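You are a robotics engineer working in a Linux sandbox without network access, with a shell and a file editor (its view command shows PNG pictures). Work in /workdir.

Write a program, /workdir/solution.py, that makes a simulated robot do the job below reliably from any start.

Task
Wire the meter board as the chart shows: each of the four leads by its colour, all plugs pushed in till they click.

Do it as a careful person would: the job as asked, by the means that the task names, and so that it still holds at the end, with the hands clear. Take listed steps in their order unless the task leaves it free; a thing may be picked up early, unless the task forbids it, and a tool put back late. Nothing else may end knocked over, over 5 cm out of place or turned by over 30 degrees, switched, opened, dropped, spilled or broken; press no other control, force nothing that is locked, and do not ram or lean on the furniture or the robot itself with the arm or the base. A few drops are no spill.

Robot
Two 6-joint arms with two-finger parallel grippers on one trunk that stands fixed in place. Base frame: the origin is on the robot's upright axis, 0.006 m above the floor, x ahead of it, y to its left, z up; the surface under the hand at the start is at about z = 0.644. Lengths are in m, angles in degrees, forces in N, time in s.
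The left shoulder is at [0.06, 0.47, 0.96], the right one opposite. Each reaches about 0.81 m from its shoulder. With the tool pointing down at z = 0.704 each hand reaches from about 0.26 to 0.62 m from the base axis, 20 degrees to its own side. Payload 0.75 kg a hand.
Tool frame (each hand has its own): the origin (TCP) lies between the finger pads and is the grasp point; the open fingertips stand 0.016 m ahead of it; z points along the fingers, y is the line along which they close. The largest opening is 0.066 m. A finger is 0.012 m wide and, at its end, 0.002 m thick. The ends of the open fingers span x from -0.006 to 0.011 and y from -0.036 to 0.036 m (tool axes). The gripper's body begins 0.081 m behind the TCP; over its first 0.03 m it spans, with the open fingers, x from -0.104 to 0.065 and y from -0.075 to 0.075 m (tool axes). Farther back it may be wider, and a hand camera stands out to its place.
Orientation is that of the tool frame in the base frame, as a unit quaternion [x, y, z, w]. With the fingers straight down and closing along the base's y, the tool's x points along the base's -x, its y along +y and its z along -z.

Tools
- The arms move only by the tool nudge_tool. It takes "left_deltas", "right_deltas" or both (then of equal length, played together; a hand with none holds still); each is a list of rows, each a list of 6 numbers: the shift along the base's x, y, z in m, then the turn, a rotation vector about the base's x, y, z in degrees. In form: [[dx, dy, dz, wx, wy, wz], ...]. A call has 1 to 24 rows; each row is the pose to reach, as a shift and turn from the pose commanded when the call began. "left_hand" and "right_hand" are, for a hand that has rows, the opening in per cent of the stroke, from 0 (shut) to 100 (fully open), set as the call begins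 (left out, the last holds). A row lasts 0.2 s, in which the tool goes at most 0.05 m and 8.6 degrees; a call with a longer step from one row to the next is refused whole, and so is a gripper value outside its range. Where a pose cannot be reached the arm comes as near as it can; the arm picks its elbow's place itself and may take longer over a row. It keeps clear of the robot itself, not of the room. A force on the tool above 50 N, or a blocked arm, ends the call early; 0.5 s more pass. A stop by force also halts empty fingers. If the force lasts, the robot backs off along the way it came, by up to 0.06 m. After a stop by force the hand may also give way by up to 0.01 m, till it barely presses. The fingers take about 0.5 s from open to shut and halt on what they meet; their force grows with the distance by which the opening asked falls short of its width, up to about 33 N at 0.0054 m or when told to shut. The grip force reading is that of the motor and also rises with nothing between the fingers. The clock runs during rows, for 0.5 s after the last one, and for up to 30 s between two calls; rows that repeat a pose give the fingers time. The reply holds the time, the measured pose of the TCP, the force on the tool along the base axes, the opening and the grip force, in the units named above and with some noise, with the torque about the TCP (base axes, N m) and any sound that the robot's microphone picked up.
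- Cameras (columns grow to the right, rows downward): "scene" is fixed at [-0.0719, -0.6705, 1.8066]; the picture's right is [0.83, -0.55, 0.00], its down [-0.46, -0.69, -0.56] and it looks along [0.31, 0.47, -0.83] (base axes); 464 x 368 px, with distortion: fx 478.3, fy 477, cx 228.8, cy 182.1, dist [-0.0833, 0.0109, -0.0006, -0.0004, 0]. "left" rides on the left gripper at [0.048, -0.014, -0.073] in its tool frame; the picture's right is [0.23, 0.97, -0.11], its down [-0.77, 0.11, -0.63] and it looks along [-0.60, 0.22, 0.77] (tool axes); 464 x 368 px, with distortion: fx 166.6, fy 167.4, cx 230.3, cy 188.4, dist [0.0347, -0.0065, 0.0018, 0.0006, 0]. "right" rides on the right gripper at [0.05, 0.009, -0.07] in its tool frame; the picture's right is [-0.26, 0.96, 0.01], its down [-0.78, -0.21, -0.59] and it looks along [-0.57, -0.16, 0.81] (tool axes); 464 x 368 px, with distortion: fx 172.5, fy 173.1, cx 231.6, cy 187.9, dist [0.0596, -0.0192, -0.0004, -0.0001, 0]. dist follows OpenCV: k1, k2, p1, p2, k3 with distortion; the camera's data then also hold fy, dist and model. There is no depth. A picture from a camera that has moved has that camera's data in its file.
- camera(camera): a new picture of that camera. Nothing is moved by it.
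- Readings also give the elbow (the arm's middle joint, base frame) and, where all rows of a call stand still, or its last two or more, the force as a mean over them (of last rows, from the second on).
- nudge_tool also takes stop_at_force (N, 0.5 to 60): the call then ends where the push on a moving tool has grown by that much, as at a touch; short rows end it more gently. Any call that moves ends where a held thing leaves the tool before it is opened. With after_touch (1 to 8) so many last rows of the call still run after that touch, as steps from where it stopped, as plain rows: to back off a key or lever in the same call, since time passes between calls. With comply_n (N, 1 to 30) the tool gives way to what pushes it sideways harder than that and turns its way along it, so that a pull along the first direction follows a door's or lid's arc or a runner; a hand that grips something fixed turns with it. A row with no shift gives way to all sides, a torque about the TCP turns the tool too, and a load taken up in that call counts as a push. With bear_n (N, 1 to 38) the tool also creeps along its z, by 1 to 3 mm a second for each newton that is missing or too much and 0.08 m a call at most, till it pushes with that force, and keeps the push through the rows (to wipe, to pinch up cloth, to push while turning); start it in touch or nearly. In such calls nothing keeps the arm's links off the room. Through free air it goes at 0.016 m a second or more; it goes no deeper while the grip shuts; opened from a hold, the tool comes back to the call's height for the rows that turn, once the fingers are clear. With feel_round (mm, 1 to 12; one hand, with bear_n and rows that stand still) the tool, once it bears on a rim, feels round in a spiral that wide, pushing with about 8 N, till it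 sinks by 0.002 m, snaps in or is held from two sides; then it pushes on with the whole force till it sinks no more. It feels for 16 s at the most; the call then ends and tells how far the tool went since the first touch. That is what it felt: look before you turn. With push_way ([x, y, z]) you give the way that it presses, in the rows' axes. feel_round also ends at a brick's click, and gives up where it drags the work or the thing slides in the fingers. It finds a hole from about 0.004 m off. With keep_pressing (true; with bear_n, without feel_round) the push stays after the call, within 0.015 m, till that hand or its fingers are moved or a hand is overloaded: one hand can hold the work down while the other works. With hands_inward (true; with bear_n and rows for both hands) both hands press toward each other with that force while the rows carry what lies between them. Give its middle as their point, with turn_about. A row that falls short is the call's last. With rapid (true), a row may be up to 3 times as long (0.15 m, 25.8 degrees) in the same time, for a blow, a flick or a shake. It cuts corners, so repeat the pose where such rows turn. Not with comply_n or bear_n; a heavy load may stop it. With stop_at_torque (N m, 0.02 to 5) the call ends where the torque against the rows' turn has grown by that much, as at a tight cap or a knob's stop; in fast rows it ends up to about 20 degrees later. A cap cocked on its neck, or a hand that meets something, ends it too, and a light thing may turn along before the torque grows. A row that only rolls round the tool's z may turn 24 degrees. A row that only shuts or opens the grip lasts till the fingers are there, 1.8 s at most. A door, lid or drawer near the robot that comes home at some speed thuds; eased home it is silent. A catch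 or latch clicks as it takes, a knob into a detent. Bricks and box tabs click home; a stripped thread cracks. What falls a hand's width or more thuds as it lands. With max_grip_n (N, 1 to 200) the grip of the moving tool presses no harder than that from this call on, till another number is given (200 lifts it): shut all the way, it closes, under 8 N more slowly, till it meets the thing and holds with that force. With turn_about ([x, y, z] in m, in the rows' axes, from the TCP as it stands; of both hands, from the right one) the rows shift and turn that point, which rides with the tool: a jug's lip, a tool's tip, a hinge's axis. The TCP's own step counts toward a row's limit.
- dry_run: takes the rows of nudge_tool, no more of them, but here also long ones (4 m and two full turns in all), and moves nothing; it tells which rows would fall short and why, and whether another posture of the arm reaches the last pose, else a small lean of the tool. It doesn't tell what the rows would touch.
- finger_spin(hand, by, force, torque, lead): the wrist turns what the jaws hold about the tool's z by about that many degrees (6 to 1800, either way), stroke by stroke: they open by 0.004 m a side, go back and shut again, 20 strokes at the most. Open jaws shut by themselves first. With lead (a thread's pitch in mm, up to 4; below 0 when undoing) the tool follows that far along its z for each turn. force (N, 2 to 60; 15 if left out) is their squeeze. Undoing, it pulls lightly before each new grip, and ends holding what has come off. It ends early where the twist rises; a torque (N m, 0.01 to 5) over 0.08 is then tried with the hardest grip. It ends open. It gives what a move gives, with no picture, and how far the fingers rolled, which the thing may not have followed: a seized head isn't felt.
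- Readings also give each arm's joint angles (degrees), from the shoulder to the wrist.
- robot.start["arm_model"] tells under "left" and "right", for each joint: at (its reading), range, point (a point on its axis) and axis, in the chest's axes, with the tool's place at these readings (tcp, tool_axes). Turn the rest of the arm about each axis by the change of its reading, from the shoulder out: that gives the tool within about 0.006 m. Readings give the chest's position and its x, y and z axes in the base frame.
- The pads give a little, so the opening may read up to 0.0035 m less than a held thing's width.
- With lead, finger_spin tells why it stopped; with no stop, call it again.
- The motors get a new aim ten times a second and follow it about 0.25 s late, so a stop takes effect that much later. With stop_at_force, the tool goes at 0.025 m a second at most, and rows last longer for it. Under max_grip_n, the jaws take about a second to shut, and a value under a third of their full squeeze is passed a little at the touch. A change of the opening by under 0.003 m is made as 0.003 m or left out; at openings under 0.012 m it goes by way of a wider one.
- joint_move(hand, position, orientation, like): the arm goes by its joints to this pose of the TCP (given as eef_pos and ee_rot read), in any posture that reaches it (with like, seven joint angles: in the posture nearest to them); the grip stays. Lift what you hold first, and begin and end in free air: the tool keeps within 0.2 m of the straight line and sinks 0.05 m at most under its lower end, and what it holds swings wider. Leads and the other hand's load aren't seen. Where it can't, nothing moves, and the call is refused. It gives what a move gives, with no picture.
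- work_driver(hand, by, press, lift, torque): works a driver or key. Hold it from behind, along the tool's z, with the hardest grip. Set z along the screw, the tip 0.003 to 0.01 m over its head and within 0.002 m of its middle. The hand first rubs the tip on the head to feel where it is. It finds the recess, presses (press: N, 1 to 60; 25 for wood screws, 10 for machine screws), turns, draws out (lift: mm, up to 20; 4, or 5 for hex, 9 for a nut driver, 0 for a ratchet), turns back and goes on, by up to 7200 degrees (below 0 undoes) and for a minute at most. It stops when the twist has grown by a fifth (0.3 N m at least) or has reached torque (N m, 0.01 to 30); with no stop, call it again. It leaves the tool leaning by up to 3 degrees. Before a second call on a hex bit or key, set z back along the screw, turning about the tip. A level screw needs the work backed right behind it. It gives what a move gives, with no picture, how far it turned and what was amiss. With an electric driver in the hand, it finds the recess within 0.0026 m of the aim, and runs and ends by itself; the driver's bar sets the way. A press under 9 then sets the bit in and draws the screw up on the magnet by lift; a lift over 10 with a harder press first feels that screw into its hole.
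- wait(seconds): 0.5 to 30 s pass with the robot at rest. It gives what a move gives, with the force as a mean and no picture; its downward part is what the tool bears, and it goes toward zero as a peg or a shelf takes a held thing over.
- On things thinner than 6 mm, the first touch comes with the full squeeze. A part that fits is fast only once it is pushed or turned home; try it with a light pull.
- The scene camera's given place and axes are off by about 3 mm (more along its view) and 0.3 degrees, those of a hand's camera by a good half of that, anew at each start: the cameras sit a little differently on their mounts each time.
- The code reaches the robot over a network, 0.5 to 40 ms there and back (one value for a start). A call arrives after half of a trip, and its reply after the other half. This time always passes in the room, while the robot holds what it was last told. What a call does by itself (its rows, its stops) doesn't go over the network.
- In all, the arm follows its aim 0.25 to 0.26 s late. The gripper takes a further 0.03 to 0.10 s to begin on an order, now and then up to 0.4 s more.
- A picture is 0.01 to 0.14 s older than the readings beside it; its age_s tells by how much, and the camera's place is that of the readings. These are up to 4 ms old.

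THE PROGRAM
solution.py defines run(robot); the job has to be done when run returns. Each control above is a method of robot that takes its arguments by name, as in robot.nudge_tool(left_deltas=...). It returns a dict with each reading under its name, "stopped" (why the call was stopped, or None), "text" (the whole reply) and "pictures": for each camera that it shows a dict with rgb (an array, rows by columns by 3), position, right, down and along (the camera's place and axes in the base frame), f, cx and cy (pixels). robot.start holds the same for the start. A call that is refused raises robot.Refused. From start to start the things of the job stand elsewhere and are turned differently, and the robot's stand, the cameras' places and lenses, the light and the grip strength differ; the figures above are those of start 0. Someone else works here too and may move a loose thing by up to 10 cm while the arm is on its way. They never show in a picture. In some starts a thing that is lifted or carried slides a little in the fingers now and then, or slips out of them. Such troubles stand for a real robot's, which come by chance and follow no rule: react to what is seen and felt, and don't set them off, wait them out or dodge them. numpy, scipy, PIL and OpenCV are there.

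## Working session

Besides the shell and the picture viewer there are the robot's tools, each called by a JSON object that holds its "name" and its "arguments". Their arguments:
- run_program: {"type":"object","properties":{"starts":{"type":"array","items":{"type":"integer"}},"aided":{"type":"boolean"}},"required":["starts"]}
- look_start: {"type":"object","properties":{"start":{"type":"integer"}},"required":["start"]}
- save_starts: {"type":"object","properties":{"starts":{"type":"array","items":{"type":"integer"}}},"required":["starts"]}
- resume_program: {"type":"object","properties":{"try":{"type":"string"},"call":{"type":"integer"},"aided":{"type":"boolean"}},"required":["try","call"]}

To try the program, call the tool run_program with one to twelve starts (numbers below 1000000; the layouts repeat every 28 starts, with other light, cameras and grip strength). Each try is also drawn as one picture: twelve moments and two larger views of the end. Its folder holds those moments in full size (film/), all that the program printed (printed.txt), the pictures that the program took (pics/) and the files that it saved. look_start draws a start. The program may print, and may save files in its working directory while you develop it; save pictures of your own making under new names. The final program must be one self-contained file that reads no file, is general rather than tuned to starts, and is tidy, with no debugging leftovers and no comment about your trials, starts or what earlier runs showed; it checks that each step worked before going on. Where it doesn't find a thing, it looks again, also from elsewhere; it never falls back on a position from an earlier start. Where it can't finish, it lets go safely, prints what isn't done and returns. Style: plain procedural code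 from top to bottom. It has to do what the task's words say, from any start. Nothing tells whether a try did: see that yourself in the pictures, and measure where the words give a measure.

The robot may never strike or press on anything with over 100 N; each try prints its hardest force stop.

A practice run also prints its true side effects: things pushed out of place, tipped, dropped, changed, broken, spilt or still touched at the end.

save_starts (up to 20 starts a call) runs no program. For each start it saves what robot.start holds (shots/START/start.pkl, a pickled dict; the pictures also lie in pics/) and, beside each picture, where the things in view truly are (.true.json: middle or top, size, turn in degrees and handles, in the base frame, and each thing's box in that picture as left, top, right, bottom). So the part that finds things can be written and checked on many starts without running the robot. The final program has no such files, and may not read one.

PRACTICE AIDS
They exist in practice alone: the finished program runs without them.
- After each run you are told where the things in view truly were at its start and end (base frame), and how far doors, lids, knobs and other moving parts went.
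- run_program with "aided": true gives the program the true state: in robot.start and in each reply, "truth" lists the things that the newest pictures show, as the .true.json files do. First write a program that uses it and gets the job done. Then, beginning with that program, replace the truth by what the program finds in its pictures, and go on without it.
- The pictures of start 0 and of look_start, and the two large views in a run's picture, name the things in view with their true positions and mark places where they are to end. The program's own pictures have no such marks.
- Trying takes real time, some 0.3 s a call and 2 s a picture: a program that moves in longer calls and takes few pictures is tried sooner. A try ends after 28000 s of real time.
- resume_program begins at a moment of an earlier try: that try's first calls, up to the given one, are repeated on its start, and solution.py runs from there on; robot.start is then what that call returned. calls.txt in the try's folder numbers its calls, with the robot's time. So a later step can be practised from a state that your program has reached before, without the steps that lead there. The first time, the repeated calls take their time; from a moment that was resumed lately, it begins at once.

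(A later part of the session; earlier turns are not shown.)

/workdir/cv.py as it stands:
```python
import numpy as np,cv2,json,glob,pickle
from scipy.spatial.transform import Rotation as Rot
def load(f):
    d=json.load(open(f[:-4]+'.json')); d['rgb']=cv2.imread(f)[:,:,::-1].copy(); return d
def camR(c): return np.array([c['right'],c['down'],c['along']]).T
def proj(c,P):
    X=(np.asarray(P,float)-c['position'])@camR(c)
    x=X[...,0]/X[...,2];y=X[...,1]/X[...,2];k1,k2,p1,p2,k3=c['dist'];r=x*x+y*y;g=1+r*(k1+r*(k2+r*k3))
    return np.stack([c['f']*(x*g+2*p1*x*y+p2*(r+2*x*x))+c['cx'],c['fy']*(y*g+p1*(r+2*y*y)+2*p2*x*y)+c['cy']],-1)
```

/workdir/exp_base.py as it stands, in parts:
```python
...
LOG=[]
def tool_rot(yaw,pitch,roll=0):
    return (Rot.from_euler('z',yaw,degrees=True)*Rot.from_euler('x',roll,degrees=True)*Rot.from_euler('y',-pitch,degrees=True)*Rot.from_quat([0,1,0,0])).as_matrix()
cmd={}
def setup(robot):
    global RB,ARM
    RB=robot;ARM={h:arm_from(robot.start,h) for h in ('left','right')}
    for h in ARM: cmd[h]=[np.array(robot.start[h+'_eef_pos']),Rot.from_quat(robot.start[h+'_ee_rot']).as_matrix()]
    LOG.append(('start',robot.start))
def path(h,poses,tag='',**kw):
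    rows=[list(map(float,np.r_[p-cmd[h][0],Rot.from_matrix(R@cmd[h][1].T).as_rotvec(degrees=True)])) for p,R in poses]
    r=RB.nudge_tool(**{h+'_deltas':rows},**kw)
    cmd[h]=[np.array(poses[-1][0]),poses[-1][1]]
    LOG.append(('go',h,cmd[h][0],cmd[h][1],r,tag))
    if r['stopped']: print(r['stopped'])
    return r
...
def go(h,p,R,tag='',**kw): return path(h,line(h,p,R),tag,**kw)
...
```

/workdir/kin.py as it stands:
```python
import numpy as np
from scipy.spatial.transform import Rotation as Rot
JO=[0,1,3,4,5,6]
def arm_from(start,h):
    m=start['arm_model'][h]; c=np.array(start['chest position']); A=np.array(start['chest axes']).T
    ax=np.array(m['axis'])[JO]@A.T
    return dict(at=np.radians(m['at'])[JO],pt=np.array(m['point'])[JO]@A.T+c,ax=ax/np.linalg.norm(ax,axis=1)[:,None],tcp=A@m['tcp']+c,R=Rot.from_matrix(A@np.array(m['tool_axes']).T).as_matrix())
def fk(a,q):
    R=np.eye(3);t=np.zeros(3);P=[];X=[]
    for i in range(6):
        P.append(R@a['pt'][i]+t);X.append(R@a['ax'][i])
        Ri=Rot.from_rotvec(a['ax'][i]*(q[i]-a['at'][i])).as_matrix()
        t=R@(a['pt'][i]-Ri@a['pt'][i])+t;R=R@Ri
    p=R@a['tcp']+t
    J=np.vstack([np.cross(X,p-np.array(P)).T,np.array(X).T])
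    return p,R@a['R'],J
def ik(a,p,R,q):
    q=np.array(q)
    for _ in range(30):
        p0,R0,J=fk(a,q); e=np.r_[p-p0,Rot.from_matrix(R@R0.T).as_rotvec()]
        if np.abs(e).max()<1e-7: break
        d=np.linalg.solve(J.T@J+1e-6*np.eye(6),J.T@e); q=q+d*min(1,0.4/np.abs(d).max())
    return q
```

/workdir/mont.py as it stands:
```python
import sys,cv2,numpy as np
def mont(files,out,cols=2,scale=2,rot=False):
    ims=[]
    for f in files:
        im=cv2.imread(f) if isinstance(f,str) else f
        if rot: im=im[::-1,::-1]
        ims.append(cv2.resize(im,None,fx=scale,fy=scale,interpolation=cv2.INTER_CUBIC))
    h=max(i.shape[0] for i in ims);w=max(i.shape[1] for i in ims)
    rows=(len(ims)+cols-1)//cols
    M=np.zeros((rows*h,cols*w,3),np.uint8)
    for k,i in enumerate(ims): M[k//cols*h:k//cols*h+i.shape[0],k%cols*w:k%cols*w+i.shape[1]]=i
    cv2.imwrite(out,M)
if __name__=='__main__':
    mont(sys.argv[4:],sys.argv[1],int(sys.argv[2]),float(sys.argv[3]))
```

View /workdir/runs/005_start8/film.png

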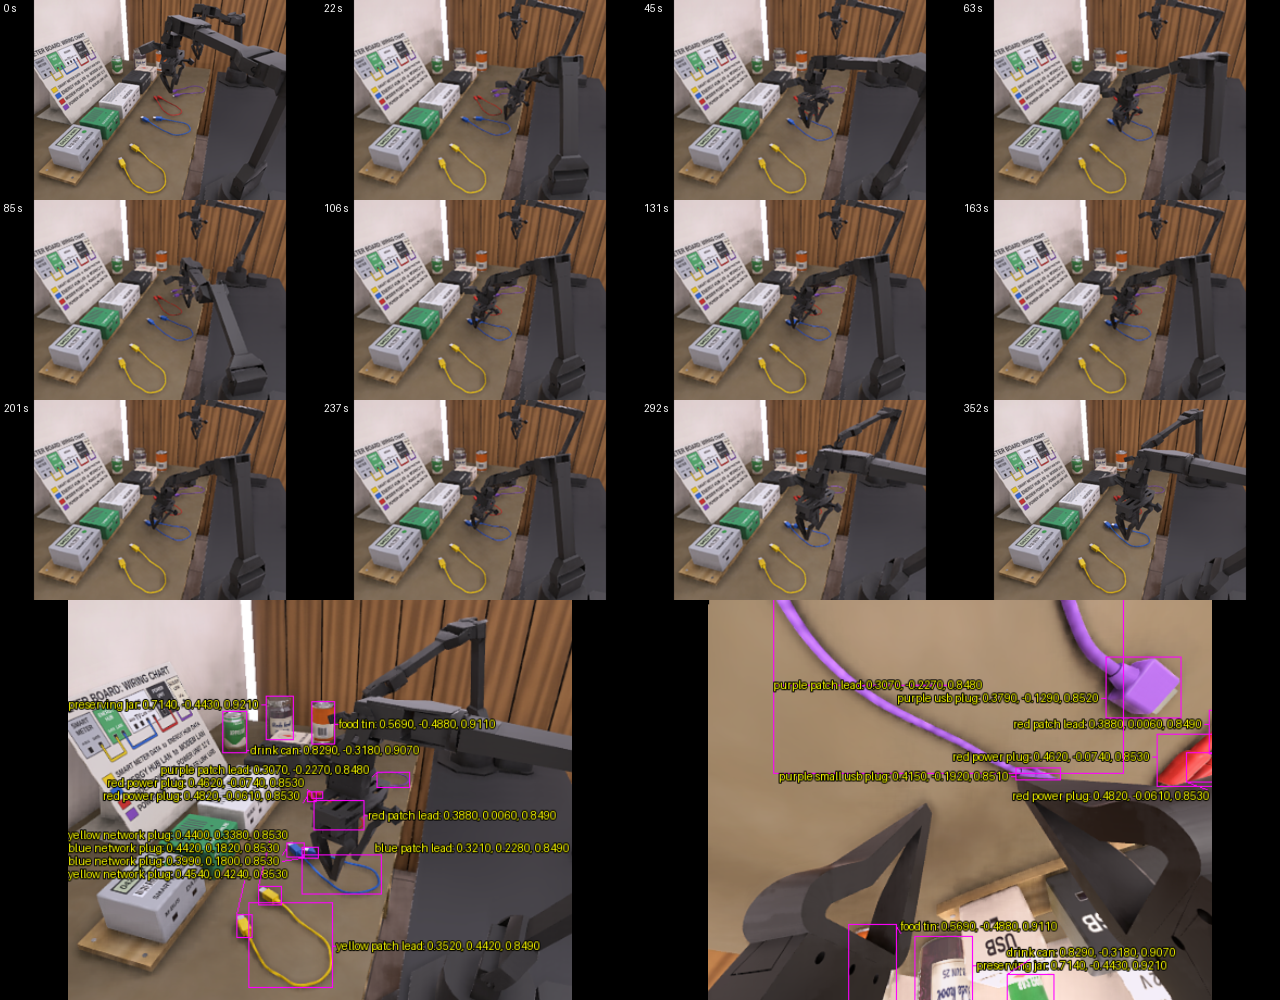

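```bash
cd /workdir; python3 - <<'E'
from cv import *
from mont import mont
ims=[]
for s,z in((1,0.767),(8,0.846)):
    S=pickle.load(open(f'shots/{s}/start.pkl','rb'));c0=S['pictures']['left'];Rt=Rot.from_quat(S['left_ee_rot']).as_matrix()
    Rm=Rt.T@camR(c0);tm=Rt.T@(c0['position']-S['left_eef_pos'])
    rng=np.random.default_rng(1);fs=sorted(glob.glob(f'runs/005_start{s}/pics/*left.png'))[1:]
    prev=None
    for i in range(36):
        y=(0.35-0.45*abs(1-i/18)); hz=rng.uniform(0.12,0.22) if i%3 else rng.uniform(0.06,0.1)
        x=rng.uniform(0.3,0.42) if hz<0.11 else rng.uniform(0.3,0.48)
        a=(rng.uniform(-35,35)-y*60,rng.uniform(-12,15),rng.uniform(-15,15))
        c=load(fs[i]);R=camR(c)@Rm.T;p=c['position']-R@tm
        cur=(i,np.round([x,y,z+hz],3),np.round(a),np.round(p,3))
        if np.linalg.norm(p-[x,y,z+hz])>0.025: print(s,prev,'\n',cur);ims+=[fs[i-1],fs[i]];break
        prev=cur
mont(ims,'v/a.png',4,0.8,rot=True)
E
```

```text
1 None 
 (0, array([ 0.414, -0.1  ,  0.847]), array([-19.,  14.,  -6.]), array([ 0.41 , -0.073,  0.852]))
8 None 
 (0, array([ 0.414, -0.1  ,  0.926]), array([-19.,  14.,  -6.]), array([ 0.408, -0.048,  0.94 ]))
```

View /workdir/v/a.png

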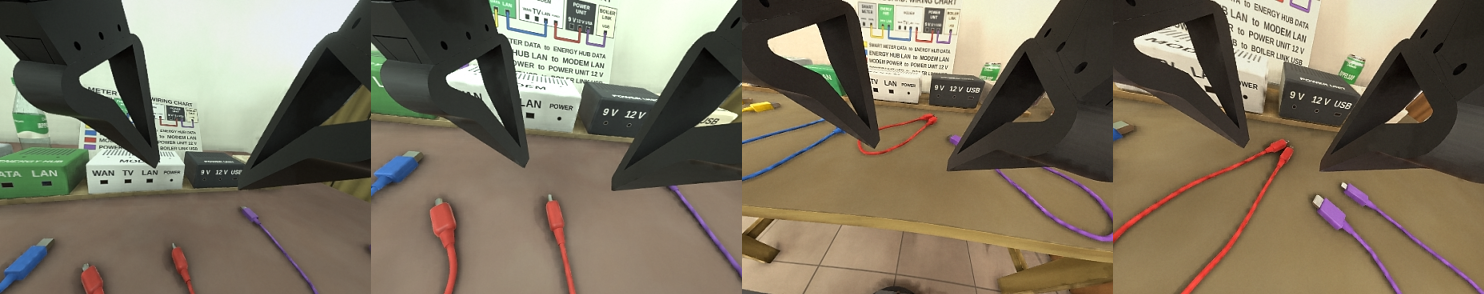

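```bash
cd /workdir; cat > sfm.py <<'E'
import sys
from cv import *
from kin import *
import scipy.sparse as sp, scipy.sparse.csgraph as cg
np.set_printoptions(precision=2,suppress=True,linewidth=200)
def rays(c,uv):
    K=np.array([[c['f'],0,c['cx']],[0,c['fy'],c['cy']],[0,0,1]])
    xy=cv2.undistortPointsIter(np.asarray(uv,float).reshape(-1,1,2),K,np.array(c['dist'],float),None,None,(3,40,1e-9)).reshape(-1,2)
    return np.c_[xy,np.ones(len(xy))]
def skew(v):
    S=np.zeros(v.shape[:-1]+(3,3));S[...,0,1]=-v[...,2];S[...,0,2]=v[...,1];S[...,1,2]=-v[...,0];return S-S.swapaxes(-1,-2)
def loadrun(run,s):
    S=pickle.load(open(f'shots/{s}/start.pkl','rb'));V=[]
    for h in('left','right'):
        a=arm_from(S,h);c0=S['pictures'][h];Rt=a['R']
        Rm=Rt.T@camR(c0);tm=Rt.T@(c0['position']-a['tcp'])
        cs=[load(f) for f in sorted(glob.glob(f'runs/{run}_start{s}/pics/*{h}.png'))]
        G=np.array([cv2.cvtColor(c['rgb'],cv2.COLOR_RGB2GRAY) for c in cs])
        mask=cv2.erode(np.uint8(np.percentile(G,85,axis=0)>85),np.ones((7,7)))
        sift=cv2.SIFT_create(contrastThreshold=0.02,enable_precise_upscale=True)
        for c,g in zip(cs,G):
            c['R']=Rot.from_matrix(camR(c)).as_matrix();c['h']=h;c['Rt']=c['R']@Rm.T;c['pt']=c['position']-c['Rt']@tm
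            c['q']=ik(a,c['pt'],c['Rt'],a['at']);c['J']=fk(a,c['q'])[2];c['arm']=a
            k,d=sift.detectAndCompute(g,mask);c['uv']=np.array([x.pt for x in k]);c['d']=np.sqrt(d/d.sum(1,keepdims=True));c['ray']=rays(c,c['uv'])
            V.append(c)
    return V
def tracks(V):
    off=np.cumsum([0]+[len(c['uv']) for c in V]);E=[]
    for i,a in enumerate(V):
        for j in range(i):
            b=V[j]
            if np.linalg.norm(np.subtract(a['position'],b['position']))>0.3: continue
            D=2-2*a['d']@b['d'].T;m=D.argmin(1);s=np.partition(D,1,axis=1)
            ok=np.flatnonzero((s[:,0]<0.55*s[:,1])&(D.argmin(0)[m]==np.arange(len(m))))
            if len(ok)<12: continue
            ra=a['ray'][ok];rb=b['ray'][m[ok]]
            Em,inl=cv2.findEssentialMat(ra[:,:2].copy(),rb[:,:2].copy(),np.eye(3),cv2.RANSAC,0.999,0.8/a['f'])
            if inl is None or inl.sum()<12: continue
            ok=ok[inl.ravel()>0];E+=list(zip(off[i]+ok,off[j]+m[ok]))
    E=np.array(E);n,lab=cg.connected_components(sp.coo_matrix((np.ones(len(E)),E.T),shape=(off[-1],)*2),directed=False)
    vi=np.repeat(np.arange(len(V)),np.diff(off));ray=np.vstack([c['ray'] for c in V])
    keep=np.bincount(lab)[lab]>=4
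    return vi[keep],np.unique(lab[keep],return_inverse=True)[1],ray[keep]
def ba(V,vi,pi,ray,basis,sig_th,sig_e,its=25,X=None,verbose=True):
    n=len(V);A=np.array([basis(c) for c in V]);P=A.shape[2];m=pi.max()+1
    R0=np.array([c['R'] for c in V]);C0=np.array([c['position'] for c in V]);T0=np.array([c['pt'] for c in V]);f=np.array([c['f'] for c in V])[vi]
    th=np.zeros(P);eps=np.zeros((n,6))
    if X is None:
        d=np.einsum('nij,nj->ni',R0[vi],ray);d/=np.linalg.norm(d,axis=1)[:,None];M=np.eye(3)-d[:,:,None]*d[:,None]*0.97
        H=np.zeros((m,3,3));g=np.zeros((m,3));np.add.at(H,pi,M);np.add.at(g,pi,np.einsum('nij,nj->ni',M,C0[vi]+d*0.3));X=np.linalg.solve(H,g[...,None])[...,0]
    B=np.hstack([A.reshape(-1,P),np.eye(6*n)]);pri=np.r_[1/np.array(sig_th)**2,np.tile(1/np.array(sig_e)**2,n)]*0.3**2
    for it in range(its):
        x=A@th+eps;dR=Rot.from_rotvec(x[:,3:]).as_matrix();R=dR@R0;T=T0+x[:,:3];C=T+np.einsum('nij,nj->ni',dR,C0-T0)
        Y=np.einsum('nji,nj->ni',R[vi],X[pi]-C[vi]);z=np.maximum(Y[:,2],0.02);r=(Y[:,:2]/z[:,None]-ray[:,:2])*f[:,None]
        e=np.linalg.norm(r,axis=1);s=max(0.6,20*0.7**it);w=1/(1+(e/s)**2)*(Y[:,2]>0.02)
        if it>12: w*=e<2
        D=np.zeros((len(r),2,3));D[:,0,0]=D[:,1,1]=1/z;D[:,:,2]=-Y[:,:2]/z[:,None]**2;D*=(f*np.sqrt(w))[:,None,None];rw=r*np.sqrt(w)[:,None]
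        Jx=D@R[vi].swapaxes(1,2);Jc=np.concatenate([-Jx,Jx@skew(X[pi]-T[vi])],2)
        Hx=np.zeros((m,3,3));np.add.at(Hx,pi,Jx.swapaxes(1,2)@Jx);Hx+=np.eye(3)*(30 if it>10 else 3000);gx=np.zeros((m,3));np.add.at(gx,pi,np.einsum('nij,ni->nj',Jx,rw))
        W=np.zeros((n,6,m,3));np.add.at(W,(vi,slice(None),pi),Jc.swapaxes(1,2)@Jx);W=W.reshape(6*n,m,3)
        Hc=np.zeros((n,6,n,6));np.add.at(Hc,(vi,slice(None),vi),Jc.swapaxes(1,2)@Jc);gc=np.zeros((n,6));np.add.at(gc,vi,np.einsum('nij,ni->nj',Jc,rw))
        Hi=np.linalg.inv(Hx);WH=np.einsum('amj,mjk->amk',W,Hi).reshape(6*n,-1)
        Sm=Hc.reshape(6*n,-1)-WH@W.reshape(6*n,-1).T;gs=gc.ravel()-WH@gx.ravel()
        Hf=B.T@Sm@B+np.diag(pri);d=-np.linalg.solve(Hf,B.T@gs+pri*np.r_[th,eps.ravel()])
        th+=d[:P];eps+=d[P:].reshape(n,6);dX=np.einsum('mjk,mk->mj',Hi,gx+np.einsum('amj,a->mj',W,B@d));X=X-np.clip(dX,-.1,.1)
    sd=np.sqrt(np.diag(np.linalg.inv(Hf)))[:P]*0.3
    if verbose: print('obs',len(e),'pts',m,'inl',(e<1.5).mean().round(2),'med',np.median(e).round(3),'eps rms',np.sqrt((eps**2).mean(0))*[1000,1000,1000,57.3,57.3,57.3])
    good=np.bincount(pi,e<1)>=4
    return dict(th=th,sd=sd,eps=eps,X=X,R=R,C=C,x=x,e=e,good=good)
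def basis1(c):
    A=np.zeros((6,2,12));k=int(c['h']=='right');A[:,k,:6]=c['J'];A[:3,k,6:9]=c['Rt'];A[3:,k,9:]=c['Rt'];return A.reshape(6,-1)
if __name__=='__main__':
    run,s=sys.argv[1:3];V=loadrun(run,s);T=tracks(V)
    sg=([0.05]*6+[0.003]*3+[0.005]*3)*2
    o=ba(V,*T,basis1,sg,[0.003]*3+[0.01]*3)
    u=np.array([57.3]*6+[1000]*3+[57.3]*3);print(o['th'].reshape(2,-1)*u);print(o['sd'].reshape(2,-1)*u)
    pickle.dump((V,T,o),open(f'v/sfm{run}_{s}.pkl','wb'))
E
time python3 sfm.py 005 0; python3 sfm.py 005 1; python3 sfm.py 005 8
```

```text
obs 16382 pts 1534 inl 0.69 med 0.373 eps rms [3.64 2.4  1.97 0.23 0.3  0.12]
[[ 2.21  0.04 -0.13 -5.85 -0.96  0.85  2.22 -1.2  -1.25 -0.16  0.06 -0.01]
 [-0.56 -0.04  0.08  2.13 -0.81 -2.28  0.86  0.89 -1.59 -0.08  0.05 -0.02]]
[[0.17 0.28 0.35 0.19 0.27 0.38 1.35 1.12 1.69 0.16 0.17 0.29]
 [0.16 0.27 0.31 0.18 0.28 0.37 1.16 1.01 1.64 0.14 0.16 0.29]]
obs 10738 pts 877 inl 0.67 med 0.383 eps rms [0.71 0.81 0.94 0.13 0.23 0.11]
[[ 0.59 -0.24  0.04 -0.69 -1.67  0.03  0.03 -0.13 -0.28 -0.04 -0.08 -0.  ]
 [ 0.22 -0.4   0.41 -1.44 -0.61 -2.17 -1.56  2.27 -0.34 -0.12 -0.19 -0.02]]
[[0.18 0.25 0.31 0.18 0.26 0.37 1.37 1.26 1.66 0.16 0.17 0.29]
 [0.17 0.26 0.34 0.17 0.29 0.36 1.26 1.08 1.71 0.15 0.16 0.29]]
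obs 3787 pts 507 inl 0.77 med 0.266 eps rms [1.62 1.33 0.65 0.17 0.12 0.4 ]
[[ 0.66  0.03  0.28  0.16 -1.43 -1.84  0.97  1.4   0.61 -0.02 -0.19  0.02]
 [-1.47 -0.28  0.56  3.56  0.86  0.79 -0.82 -1.27  0.12 -0.03 -0.06  0.01]]
[[0.2  0.26 0.35 0.19 0.32 0.38 1.47 1.36 1.8  0.18 0.18 0.29]
 [0.22 0.31 0.42 0.21 0.4  0.4  1.58 1.31 1.97 0.2  0.19 0.29]]
real	0m36.537s
user	1m8.730s
sys	0m0.584s
```

```bash
cd /workdir; cat > sfm2.py <<'E'
from sfm import *
def basis2(c):
    A=np.zeros((6,2,21));k=int(c['h']=='right');J=c['J'];A[:,k,:6]=J;A[:3,k,6:9]=c['Rt'];A[3:,k,9:12]=c['Rt']
    A[:3,k,12:15]=np.eye(3)
    q=c['q']
    A[:,k,15]=J[:,1]*J[2,1];A[:,k,16]=J[:,2]*J[2,2];A[:,k,17]=J[:,4]*J[2,4];A[:,k,18]=J[:,3]*J[2,3]
    A[:,k,19]=J[:,4]*np.tanh(J[2,4]/0.01);A[:,k,20]=J[:,3]*np.tanh(J[2,3]/0.01)
    return A.reshape(6,-1)
for s in (0,1,8):
    V,T,o=pickle.load(open(f'v/sfm005_{s}.pkl','rb'))
    vi,pi,ray=T;ok=(o['e']<1.0)&o['good'][pi]
    ids,p2=np.unique(pi[ok],return_inverse=True);T=(vi[ok],p2,ray[ok])
    if s==0:
        for i in range(0,len(V),3): print(V[i]['h'][0],(T[0]==i).sum(),V[i]['pt'],o['eps'][i]*[1000,1000,1000,57.3,57.3,57.3],o['x'][i]*[1000,1000,1000,57.3,57.3,57.3])
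    sg=([0.05]*6+[0.003]*3+[0.005]*3+[0.01]*3+[0.05]*4+[0.01]*2)*2
    o=ba(V,*T,basis2,sg,[0.002]*3+[0.006]*3,its=40)
    u=np.array([57.3]*6+[1000]*3+[57.3]*3+[1000]*3+[57.3]*6);print(o['th'].reshape(2,-1)*u)
    pickle.dump((V,T,o),open(f'v/sfm2_{s}.pkl','wb'))
print(o['sd'].reshape(2,-1)*u)
E
python3 sfm2.py
```

```text
l 51 [0.4  0.12 0.95] [-0.35 -0.08  0.28  0.17 -0.03 -0.  ] [ 1.17 -3.12  1.71  3.62 -4.85 -2.27]
l 225 [ 0.39 -0.01  0.83] [ 0.51  0.83 -0.63  0.07 -0.05 -0.02] [-2.75 -5.9   2.03  2.35 -5.21 -2.99]
l 128 [0.39 0.06 0.85] [ 0.59  0.29  0.12  0.05  0.14 -0.  ] [ 0.81 -4.69  2.81  2.85 -5.38 -2.17]
l 26 [0.45 0.13 0.84] [ 0.37  1.49  0.09 -0.22  0.36 -0.06] [ 2.07 -2.81  2.04  3.44 -4.31 -3.05]
l 25 [0.45 0.21 0.79] [-1.56  0.84 -1.21  0.19  0.18  0.  ] [-1.02 -9.38  2.42  2.93 -3.21 -5.31]
l 17 [0.38 0.28 0.8 ] [-2.47 -0.1  -1.21  0.22 -0.14  0.16] [-0.1  -3.95  0.29  3.27 -3.09 -5.42]
l 21 [0.44 0.36 0.79] [ 1.1   2.15 -1.57 -0.28  0.06 -0.31] [ 1.33  2.91 -1.53  3.86 -2.06 -5.65]
l 2 [0.37 0.33 0.85] [-2.65  0.37  1.65  0.16  0.05 -0.21] [ 3.05 -3.54  5.24  3.42 -3.02 -5.57]
l 84 [0.36 0.26 0.8 ] [-1.    0.95 -1.46 -0.11 -0.07 -0.08] [-1.72 -4.29  0.1   2.42 -3.05 -5.91]
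l 28 [0.4  0.18 0.81] [-2.18  1.55  0.07 -0.3   0.21 -0.21] [ 1.64 -6.26  3.76  2.29 -3.89 -5.09]
l 59 [0.35 0.11 0.84] [-0.87  1.86 -0.58 -0.08  0.08 -0.17] [-2.52 -3.71  0.72  2.34 -4.16 -4.7 ]
l 62 [0.47 0.03 0.82] [-0.11  1.58 -0.11 -0.02  0.15 -0.1 ] [-1.41 -5.76  3.27  3.04 -4.85 -2.33]
l 155 [ 0.3  -0.04  0.81] [-0.27 -0.22 -0.97  0.17 -0.02  0.06] [-4.6  -9.98  4.08  1.05 -5.18 -3.86]
r 258 [ 0.47 -0.02  0.79] [-0.12  0.08 -0.42 -0.   -0.03 -0.03] [-0.53  3.53  0.22  1.63  1.15  1.39]
r 148 [ 0.36 -0.09  0.84] [-0.17  0.16  0.03  0.01  0.04  0.02] [0.75 3.11 3.07 1.89 0.35 0.43]
r 336 [ 0.3  -0.16  0.85] [ 0.52  0.26  0.94 -0.02  0.1   0.01] [-0.46  3.79  2.25  1.46  0.94  0.47]
r 373 [ 0.39 -0.24  0.81] [ 0.16  0.04  0.19 -0.01  0.03  0.05] [ 2.86  0.1   2.98  0.98 -0.62 -0.16]
r 209 [ 0.35 -0.31  0.82] [ 0.39 -0.12  0.47 -0.01  0.03  0.04] [ 1.37  2.25  2.4   1.3  -0.19  0.1 ]
r 115 [ 0.45 -0.39  0.84] [-0.39  0.32  0.28 -0.08 -0.02 -0.06] [ 2.39  3.67  2.79  2.27 -1.    0.21]
r 82 [ 0.46 -0.41  0.8 ] [-0.73  0.17 -4.32 -0.07 -1.02 -0.02] [-1.24  3.56 -4.21  2.05 -0.82  0.39]
r 170 [ 0.3  -0.34  0.81] [ 0.46 -0.12  0.66 -0.08  0.02  0.04] [ 0.51  1.81  2.23  0.93 -0.03  0.02]
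r 337 [ 0.47 -0.26  0.85] [ 0.52 -0.1  -0.27 -0.   -0.05  0.06] [-0.91  2.87 -0.44  1.68  0.78  0.79]
r 79 [ 0.32 -0.19  0.81] [-0.11 -0.23  0.65  0.02  0.18 -0.02] [-1.53  3.87  1.74  2.15  1.31  0.26]
r 447 [ 0.43 -0.12  0.86] [ 0.58  0.29 -0.17 -0.03 -0.02 -0.01] [0.53 3.19 1.37 1.47 0.59 0.76]
r 175 [ 0.45 -0.04  0.81] [ 0.8   0.91  0.97  0.31 -0.17 -0.13] [0.56 4.94 2.27 2.59 1.12 1.6 ]
obs 10189 pts 1190 inl 1.0 med 0.212 eps rms [0.44 0.4  0.47 0.09 0.09 0.07]
[[ 1.84  0.06 -0.03 -5.86 -1.11  0.44  1.93  0.5  -2.9  -0.27 -0.07 -0.   -4.95 -1.91 -1.67 -0.09  0.1   0.5   0.13 -0.02 -0.05]
 [-0.54  0.01  0.09  2.08 -0.84 -2.23  0.86  1.06 -0.7  -0.14 -0.04 -0.02 -2.05  1.08  0.17  0.07  0.24  0.23 -0.16 -0.02 -0.  ]]
obs 6548 pts 683 inl 1.0 med 0.209 eps rms [0.49 0.61 0.52 0.09 0.07 0.07]
[[ 0.44 -0.51  0.23 -0.74 -1.62  0.01  0.21  0.96 -0.66 -0.05 -0.07 -0.   -5.71 -1.2  -1.06 -0.31  0.48 -0.27 -0.49  0.03  0.04]
 [ 0.21 -0.59  0.45 -1.5  -0.51 -2.29 -1.62  1.72 -0.52 -0.18 -0.22 -0.02 -4.5   2.2  -0.75 -0.24  0.21  0.15 -0.26  0.03 -0.01]]
obs 2543 pts 372 inl 1.0 med 0.183 eps rms [0.62 0.54 0.38 0.09 0.08 0.12]
[[ 0.08 -0.27  0.18  0.21 -1.27 -1.87  0.39  0.7  -1.07 -0.02 -0.25  0.02 -5.25  3.68 -2.78  0.04  0.07  0.57  0.22  0.01  0.05]
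 [-0.88  0.14  0.3   3.17  0.82  0.77  0.16  0.05 -0.62  0.11  0.04  0.01  3.01  0.62  3.15  0.24  0.58 -0.54  0.39 -0.01 -0.01]]
[[0.44 0.45 0.55 0.16 0.26 0.34 1.24 1.17 1.73 0.14 0.16 0.29 4.72 5.08 4.24 0.52 1.61 2.44 2.11 0.11 0.13]
 [0.46 0.56 0.65 0.17 0.35 0.38 1.29 1.34 2.01 0.17 0.16 0.29 4.57 5.11 4.3  0.71 1.82 2.61 2.7  0.12 0.11]]
```

```bash
cd /workdir; cat > ortho.py <<'E'
from sfm import *
from mont import mont
def truecam(c,R,C):
    d=dict(c);d['right'],d['down'],d['along']=R.T;d['position']=C;return d
def sample(c,P,mask):
    uv=proj(c,P).astype(np.float32);Y=(P-c['position'])@camR(c)
    ok=(Y[...,2]/np.linalg.norm(Y,axis=-1)>0.55)&(cv2.remap(mask,uv[...,0],uv[...,1],cv2.INTER_NEAREST)>0)
    return cv2.remap(c['rgb'],uv[...,0],uv[...,1],cv2.INTER_CUBIC).astype(float),ok
if __name__=='__main__':
  ims=[];tops=[]
  for s,z in((0,0.644),(1,0.767),(8,0.846)):
    V,T,o=pickle.load(open(f'v/sfm2_{s}.pkl','rb'))
    X=o['X'][o['good']];X=X[(X[:,2]>z+0.015)&(X[:,2]<z+0.05)&(X[:,0]<0.7)&(X[:,0]>0.45)]
    best=0
    for a in np.arange(-.3,.3,.002):
        d=X[:,0]-a*X[:,1];n=(abs(d[:,None]-d)<0.002).sum(1)
        if n.max()>best: best=n.max();inl=abs(d-d[n.argmax()])<0.002
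    a,b=np.polyfit(X[inl,1],X[inl,0],1);print(s,'face x=',b,'slope',a,np.degrees(-np.arctan(a)),best,len(X))
    M={h:cv2.erode(np.uint8(np.percentile([c['rgb'].mean(2) for c in V if c['h']==h],85,axis=0)>85),np.ones((7,7))) for h in('left','right')}
    u=np.array([a,1,0])/np.hypot(a,1)
    ys,zs=np.meshgrid(np.arange(0.45,-0.5,-0.0005),np.arange(0.08,-0.01,-0.0005));P=np.array([b,0,z])+ys[...,None]*u+zs[...,None]*[0,0,1]
    ys,xs=np.meshgrid(np.arange(0.45,-0.5,-0.0005),np.arange(0.52,0.3,-0.0005));Q=np.stack([xs,ys,xs*0+z+0.007],-1)
    for G,nrm,out in((P,[1,0,0],ims),(Q,[0,0,-1],tops)):
        if s and out is tops: continue
        acc=0;ws=1e-30
        for i,c in enumerate(V):
            if (T[0]==i).sum()<15: continue
            c=truecam(c,o['R'][i],o['C'][i]);im,ok=sample(c,G,M[c['h']]);d=G-c['position'];r=np.linalg.norm(d,axis=-1);w=ok*(np.maximum(d@nrm,0)/r**3)**4
            acc=acc+im*w[...,None];ws=ws+w
        out.append(np.uint8(np.clip(acc/ws[...,None],0,255))[:,:,::-1].copy())
    if s==0:
      for t in json.load(open('shots/0/pics/000_scene.true.json'))['things']:
        if 'plug' in t['name']:
            a=np.radians(t['yaw']+90);u=np.array([np.cos(a),np.sin(a),0]);v=np.array([-u[1],u[0],0]);w,h,l=t['size']
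            P=np.array([t['centre']+u*l/2*i+v*w/2*j for i,j in[(1,1),(1,-1),(-1,-1),(-1,1)]])
            cv2.polylines(tops[0],[np.int32(np.c_[0.45-P[:,1],0.52-P[:,0]]*2000*16)],True,(0,255,0),1,cv2.LINE_AA,4)
  cv2.imwrite('v/a.png',np.vstack(ims+tops))
E
python3 ortho.py
```

```text
0 face x= 0.4758254582959131 slope 0.02914411316263564 -1.6693621483079044 42 67
1 face x= 0.5655156411079891 slope -0.03821764895684444 2.1886448328872787 18 26
8 face x= 0.5531919320769203 slope -0.0011779479564579514 0.06749141517495166 18 22/workdir/ortho.py:6: RuntimeWarning: overflow encountered in cast
  uv=proj(c,P).astype(np.float32);Y=(P-c['position'])@camR(c)
```

View /workdir/v/a.png

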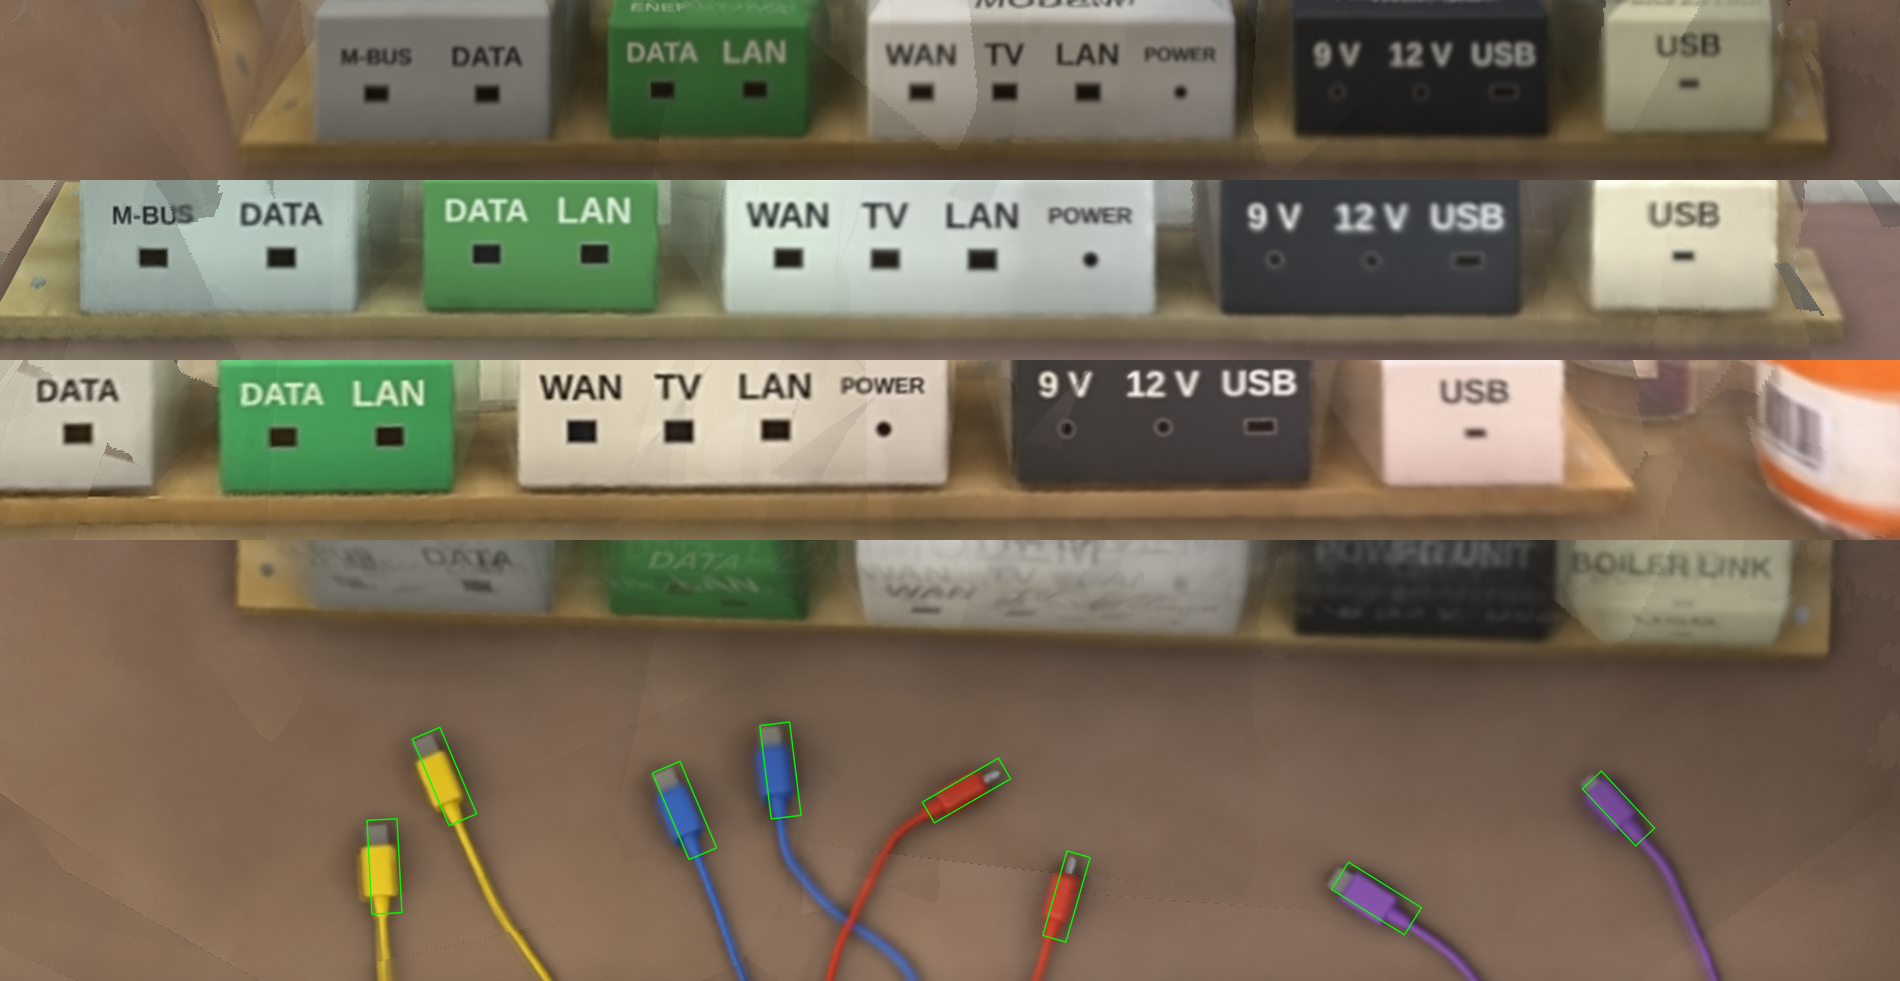

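```bash
cd /workdir; cat kin.py exp_base.py > solution.py; cat >> solution.py <<'E'
def run(robot):
    try: main(robot)
    finally: pickle.dump(LOG,open('log.pkl','wb'))
def main(robot):
    setup(robot)
    z=min(t['foot_top_z'][0] for t in robot.start['truth'] if 'plug' in t['name'])
    rng=np.random.default_rng(1)
    print(robot.dry_run(left_deltas=[[0,0,0,0,0,0],[0.3,-0.1,0,0,0,0]]))
    print(robot.dry_run(left_deltas=[[-0.15,0.2,-0.3,0,-45,0]]))
    print(robot.dry_run(left_deltas=[[0,0.1,0,0,0,0]]))
    for h,s in(('left',1),('right',-1)): go(h,[0.33,s*0.42,z+0.27],tool_rot(0,0))
    h='left'
    go(h,[0.42,0.15,z+0.12],tool_rot(0,10))
    for k in range(4): r=go(h,*cmd[h],'creep')
    q=ik(ARM[h],*cmd[h],np.radians(r[h+'_joint angles'])[JO])
    for j in range(6):
        st=[0.1,0.3,0.25,0.2,0.2,0.2][j]
        for d in [1]*9+[-1]*18+[1]*9:
            q[j]+=np.radians(d*st); go(h,*fk(ARM[h],q)[:2],'ramp%d'%j)
    for i in range(24):
        p=np.array([0.42,0.15,z+0.12])+rng.uniform(-0.02,0.02,3);R=tool_rot(rng.uniform(-5,5),10)
        r=go(h,p,R,'pre')
        q=ik(ARM[h],p,R,np.radians(r[h+'_joint angles'])[JO])
        A=np.radians([0.6,2.5,-2.0,1.0,1.0,1.0]);n=[8,16][i//12]
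        path(h,[fk(ARM[h],q+A*(-1)**k*(1-k/n))[:2] for k in range(n+1)],'dith%d'%n)
E
```

```text
(no output)
```

{"name": "run_program", "arguments": {"starts": [0,1], "aided": true}}

```text
start 0: the program ran to its end; ended at 263 s after 274 calls; force stops 0; side effects: none; picture: runs/006_start0/film.png
truly, at the start (base frame, m): yellow patch lead middle [0.288, 0.21, 0.647]; yellow network plug middle [0.357, 0.258, 0.651], turned -87.0 degrees; yellow network plug middle [0.402, 0.228, 0.651], turned -67.0 degrees; blue patch lead middle [0.309, 0.04, 0.647]; blue network plug middle [0.385, 0.108, 0.651], turned -67.0 degrees; blue network plug middle [0.405, 0.06, 0.651], turned -83.0 degrees; red patch lead middle [0.29, -0.009, 0.649]; red power plug middle [0.395, -0.033, 0.65], turned -150.0 degrees; red power plug middle [0.342, -0.083, 0.65], turned -106.0 degrees; purple patch lead middle [0.29, -0.354, 0.647]; purple usb plug middle [0.341, -0.238, 0.649], turned -32.0 degrees; purple small usb plug middle [0.386, -0.359, 0.65], turned -47.0 degrees; wiring chart middle [0.703, -0.194, 0.766], turned -94.0 degrees
truly, at the end (base frame, m): yellow patch lead middle [0.288, 0.21, 0.647]; yellow network plug middle [0.357, 0.258, 0.651], turned -87.0 degrees; yellow network plug middle [0.402, 0.228, 0.651], turned -67.0 degrees; blue patch lead middle [0.309, 0.04, 0.647]; blue network plug middle [0.385, 0.108, 0.651], turned -67.0 degrees; blue network plug middle [0.405, 0.06, 0.651], turned -83.0 degrees; red patch lead middle [0.29, -0.009, 0.649]; red power plug middle [0.395, -0.033, 0.65], turned -150.0 degrees; red power plug middle [0.342, -0.083, 0.65], turned -106.0 degrees; purple patch lead middle [0.29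, -0.354, 0.647]; purple usb plug middle [0.341, -0.238, 0.649], turned -32.0 degrees; purple small usb plug middle [0.386, -0.359, 0.65], turned -47.0 degrees; wiring chart middle [0.703, -0.194, 0.766], turned -94.0 degrees
purple small usb plug', 'centre': [0.386, -0.359, 0.65], 'size': [0.013, 0.01, 0.039], 'yaw': -47.0, 'tilt': 90, 'foot_top_z': [0.644, 0.655]}, {'name': 'wiring chart', 'centre': [0.703, -0.194, 0.766], 'size': [0.404, 0.17, 0.244], 'yaw': -94.0, 'tilt': 0, 'foot_top_z': [0.644, 0.888]}], 'pictures': {}}
{'stopped': None, 'text': 'every row is in reach', 'every row is in reach': '', 'truth': [{'name': 'yellow patch lead', 'centre': [0.288, 0.21, 0.647], 'corners': [[0.382, 0.219, 0.651], [0.335, 0.257, 0.651], [0.227, 0.218, 0.646], [0.25, 0.171, 0.646]], 'top_z': 0.651}, {'name': 'yellow network plug', 'centre': [0.357, 0.258, 0.651], 'size': [0.015, 0.013, 0.047], 'yaw': -87.0, 'tilt': 90, 'foot_top_z': [0.644, 0.657]}, {'name': 'yellow network plug', 'centre': [0.402, 0.228, 0.651], 'size': [0.015, 0.013, 0.047], 'yaw': -67.0, 'tilt': 90, 'foot_top_z': [0.644, 0.657]}, {'name': 'blue patch lead', 'centre': [0.309, 0.04, 0.647], 'corners': [[0.384, 0.057, 0.651], [0.365, 0.099, 0.651], [0.255, 0.034, 0.648], [0.278, -0.014, 0.648]], 'top_z': 0.651}, {'name': 'blue network plug', 'centre': [0.385, 0.108, 0.651], 'size': [0.015, 0.013, 0.047], 'yaw': -67.0, 'tilt': 90, 'foot_top_z': [0.644, 0.657]}, {'name': 'blue network plug', 'centre': [0.405, 0.06, 0.651], 'size': [0.015, 0.013, 0.047], 'yaw': -83.0, 'tilt': 90, 'foot_top_z': [0.644, 0.657]}, {'name': 'red patch lead', 'centre': [0.29, -0.009, 0.649], 'corners': [[0.385, -0.016, 0.65], [0.265, 0.037, 0.652], [0.231, -0.018, 0.648], [0.322, -0.077, 0.65]], 'top_z': 0.652}, {'name': 'red power plug',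 'centre': [0.395, -0.033, 0.65], 'size': [0.012, 0.012, 0.044], 'yaw': -150.0, 'tilt': 90, 'foot_top_z': [0.644, 0.656]}, {'name': 'red power plug', 'centre': [0.342, -0.083, 0.65], 'size': [0.012, 0.012, 0.044], 'yaw': -106.0, 'tilt': 90, 'foot_top_z': [0.644, 0.656]}, {'name': 'purple patch lead', 'centre': [0.29, -0.354, 0.647], 'corners': [[0.373, -0.371, 0.65], [0.33, -0.255, 0.649], [0.238, -0.348, 0.646], [0.268, -0.41, 0.646]], 'top_z': 0.65}, {'name': 'purple usb plug', 'centre': [0.341, -0.238, 0.649], 'size': [0.016, 0.01, 0.043], 'yaw': -32.0, 'tilt': 90, 'foot_top_z': [0.644, 0.655]}, {'name': 'purple small usb plug', 'centre': [0.386, -0.359, 0.65], 'size': [0.013, 0.01, 0.039], 'yaw': -47.0, 'tilt': 90, 'foot_top_z': [0.644, 0.655]}, {'name': 'wiring chart', 'centre': [0.703, -0.194, 0.766], 'size': [0.404, 0.17, 0.244], 'yaw': -94.0, 'tilt': 0, 'foot_top_z': [0.644, 0.888]}], 'pictures': {}}

start 1: the program ran to its end; ended at 261 s after 274 calls; force stops 0; side effects: none; picture: runs/006_start1/film.png
truly, at the start (base frame, m): yellow patch lead middle [0.303, 0.205, 0.771]; yellow network plug middle [0.406, 0.276, 0.775], turned -82.0 degrees; yellow network plug middle [0.422, 0.174, 0.775], turned -61.0 degrees; blue patch lead middle [0.348, 0.148, 0.77]; blue network plug middle [0.465, 0.205, 0.775], turned -107.0 degrees; blue network plug middle [0.455, 0.098, 0.775], turned -89.0 degrees; red patch lead middle [0.294, -0.052, 0.77]; red power plug middle [0.398, 0.021, 0.774], turned -51.0 degrees; red power plug middle [0.405, -0.084, 0.774], turned -77.0 degrees; purple patch lead middle [0.338, -0.303, 0.77]; purple usb plug middle [0.478, -0.26, 0.773], turned -87.0 degrees; purple small usb plug middle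 [0.382, -0.436, 0.773], turned -143.0 degrees
truly, at the end (base frame, m): yellow patch lead middle [0.303, 0.205, 0.771]; yellow network plug middle [0.406, 0.276, 0.775], turned -82.0 degrees; yellow network plug middle [0.422, 0.174, 0.775], turned -61.0 degrees; blue patch lead middle [0.348, 0.148, 0.77]; blue network plug middle [0.465, 0.205, 0.775], turned -107.0 degrees; blue network plug middle [0.455, 0.098, 0.775], turned -89.0 degrees; red patch lead middle [0.294, -0.052, 0.77]; red power plug middle [0.398, 0.021, 0.774], turned -51.0 degrees; red power plug middle [0.405, -0.084, 0.774], turned -77.0 degrees; purple patch lead middle [0.338, -0.303, 0.77]; purple usb plug middle [0.478, -0.26, 0.773], turned -87.0 degrees; purple small usb plug middle [0.382, -0.436, 0.773], turned -143.0 degrees
orners': [[0.455, -0.262, 0.773], [0.303, -0.246, 0.769], [0.277, -0.316, 0.769], [0.369, -0.42, 0.773]], 'top_z': 0.773}, {'name': 'purple usb plug', 'centre': [0.478, -0.26, 0.773], 'size': [0.018, 0.012, 0.051], 'yaw': -87.0, 'tilt': 90, 'foot_top_z': [0.767, 0.779]}, {'name': 'purple small usb plug', 'centre': [0.382, -0.436, 0.773], 'size': [0.014, 0.011, 0.045], 'yaw': -143.0, 'tilt': 90, 'foot_top_z': [0.767, 0.778]}], 'pictures': {}}
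{'stopped': None, 'text': 'every row is in reach', 'every row is in reach': '', 'truth': [{'name': 'yellow patch lead', 'centre': [0.303, 0.205, 0.771], 'corners': [[0.4, 0.161, 0.774], [0.381, 0.273, 0.775], [0.247, 0.242, 0.769], [0.264, 0.158, 0.773]], 'top_z': 0.775}, {'name': 'yellow network plug', 'centre': [0.406, 0.276, 0.775], 'size': [0.017, 0.015, 0.055], 'yaw': -82.0, 'tilt': 90, 'foot_top_z': [0.767, 0.782]}, {'name': 'yellow network plug', 'centre': [0.422, 0.174, 0.775], 'size': [0.017, 0.015, 0.055], 'yaw': -61.0, 'tilt': 90, 'foot_top_z': [0.767, 0.782]}, {'name': 'blue patch lead', 'centre': [0.348, 0.148, 0.77], 'corners': [[0.43, 0.098, 0.775], [0.441, 0.213, 0.775], [0.293, 0.172, 0.769], [0.284, 0.11, 0.769]], 'top_z': 0.775}, {'name': 'blue network plug', 'centre': [0.465, 0.205, 0.775], 'size': [0.017, 0.015, 0.055], 'yaw': -107.0, 'tilt': 90, 'foot_top_z': [0.767, 0.782]}, {'name': 'blue network plug', 'centre': [0.455, 0.098, 0.775], 'size': [0.017, 0.015, 0.055], 'yaw': -89.0, 'tilt': 90, 'foot_top_z': [0.767, 0.782]}, {'name': 'red patch lead', 'centre': [0.294, -0.052, 0.77], 'corners': [[0.382, -0.089, 0.774], [0.38, 0.006, 0.774], [0.232, -0.023, 0.769], [0.239, -0.087, 0.769]], 'top_z': 0.774}, {'name': 'red power plug', 'centre': [0.398, 0.021, 0.774], 'size': [0.014, 0.014, 0.051], 'yaw': -51.0, 'tilt': 90, 'foot_top_z': [0.767, 0.781]}, {'name': 'red power plug', 'centre': [0.405, -0.084, 0.774], 'size': [0.014, 0.014, 0.051], 'yaw': -77.0, 'tilt': 90, 'foot_top_z': [0.767, 0.781]}, {'name': 'purple patch lead', 'centre': [0.338, -0.303, 0.77], 'corners': [[0.455, -0.262, 0.773], [0.303, -0.246, 0.769], [0.277, -0.316, 0.769], [0.369, -0.42, 0.773]], 'top_z': 0.773}, {'name': 'purple usb plug', 'centre': [0.478, -0.26, 0.773], 'size': [0.018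, 0.012, 0.051], 'yaw': -87.0, 'tilt': 90, 'foot_top_z': [0.767, 0.779]}, {'name': 'purple small usb plug', 'centre': [0.382, -0.436, 0.773], 'size': [0.014, 0.011, 0.045], 'yaw': -143.0, 'tilt': 90, 'foot_top_z': [0.767, 0.778]}], 'pictures': {}}
```

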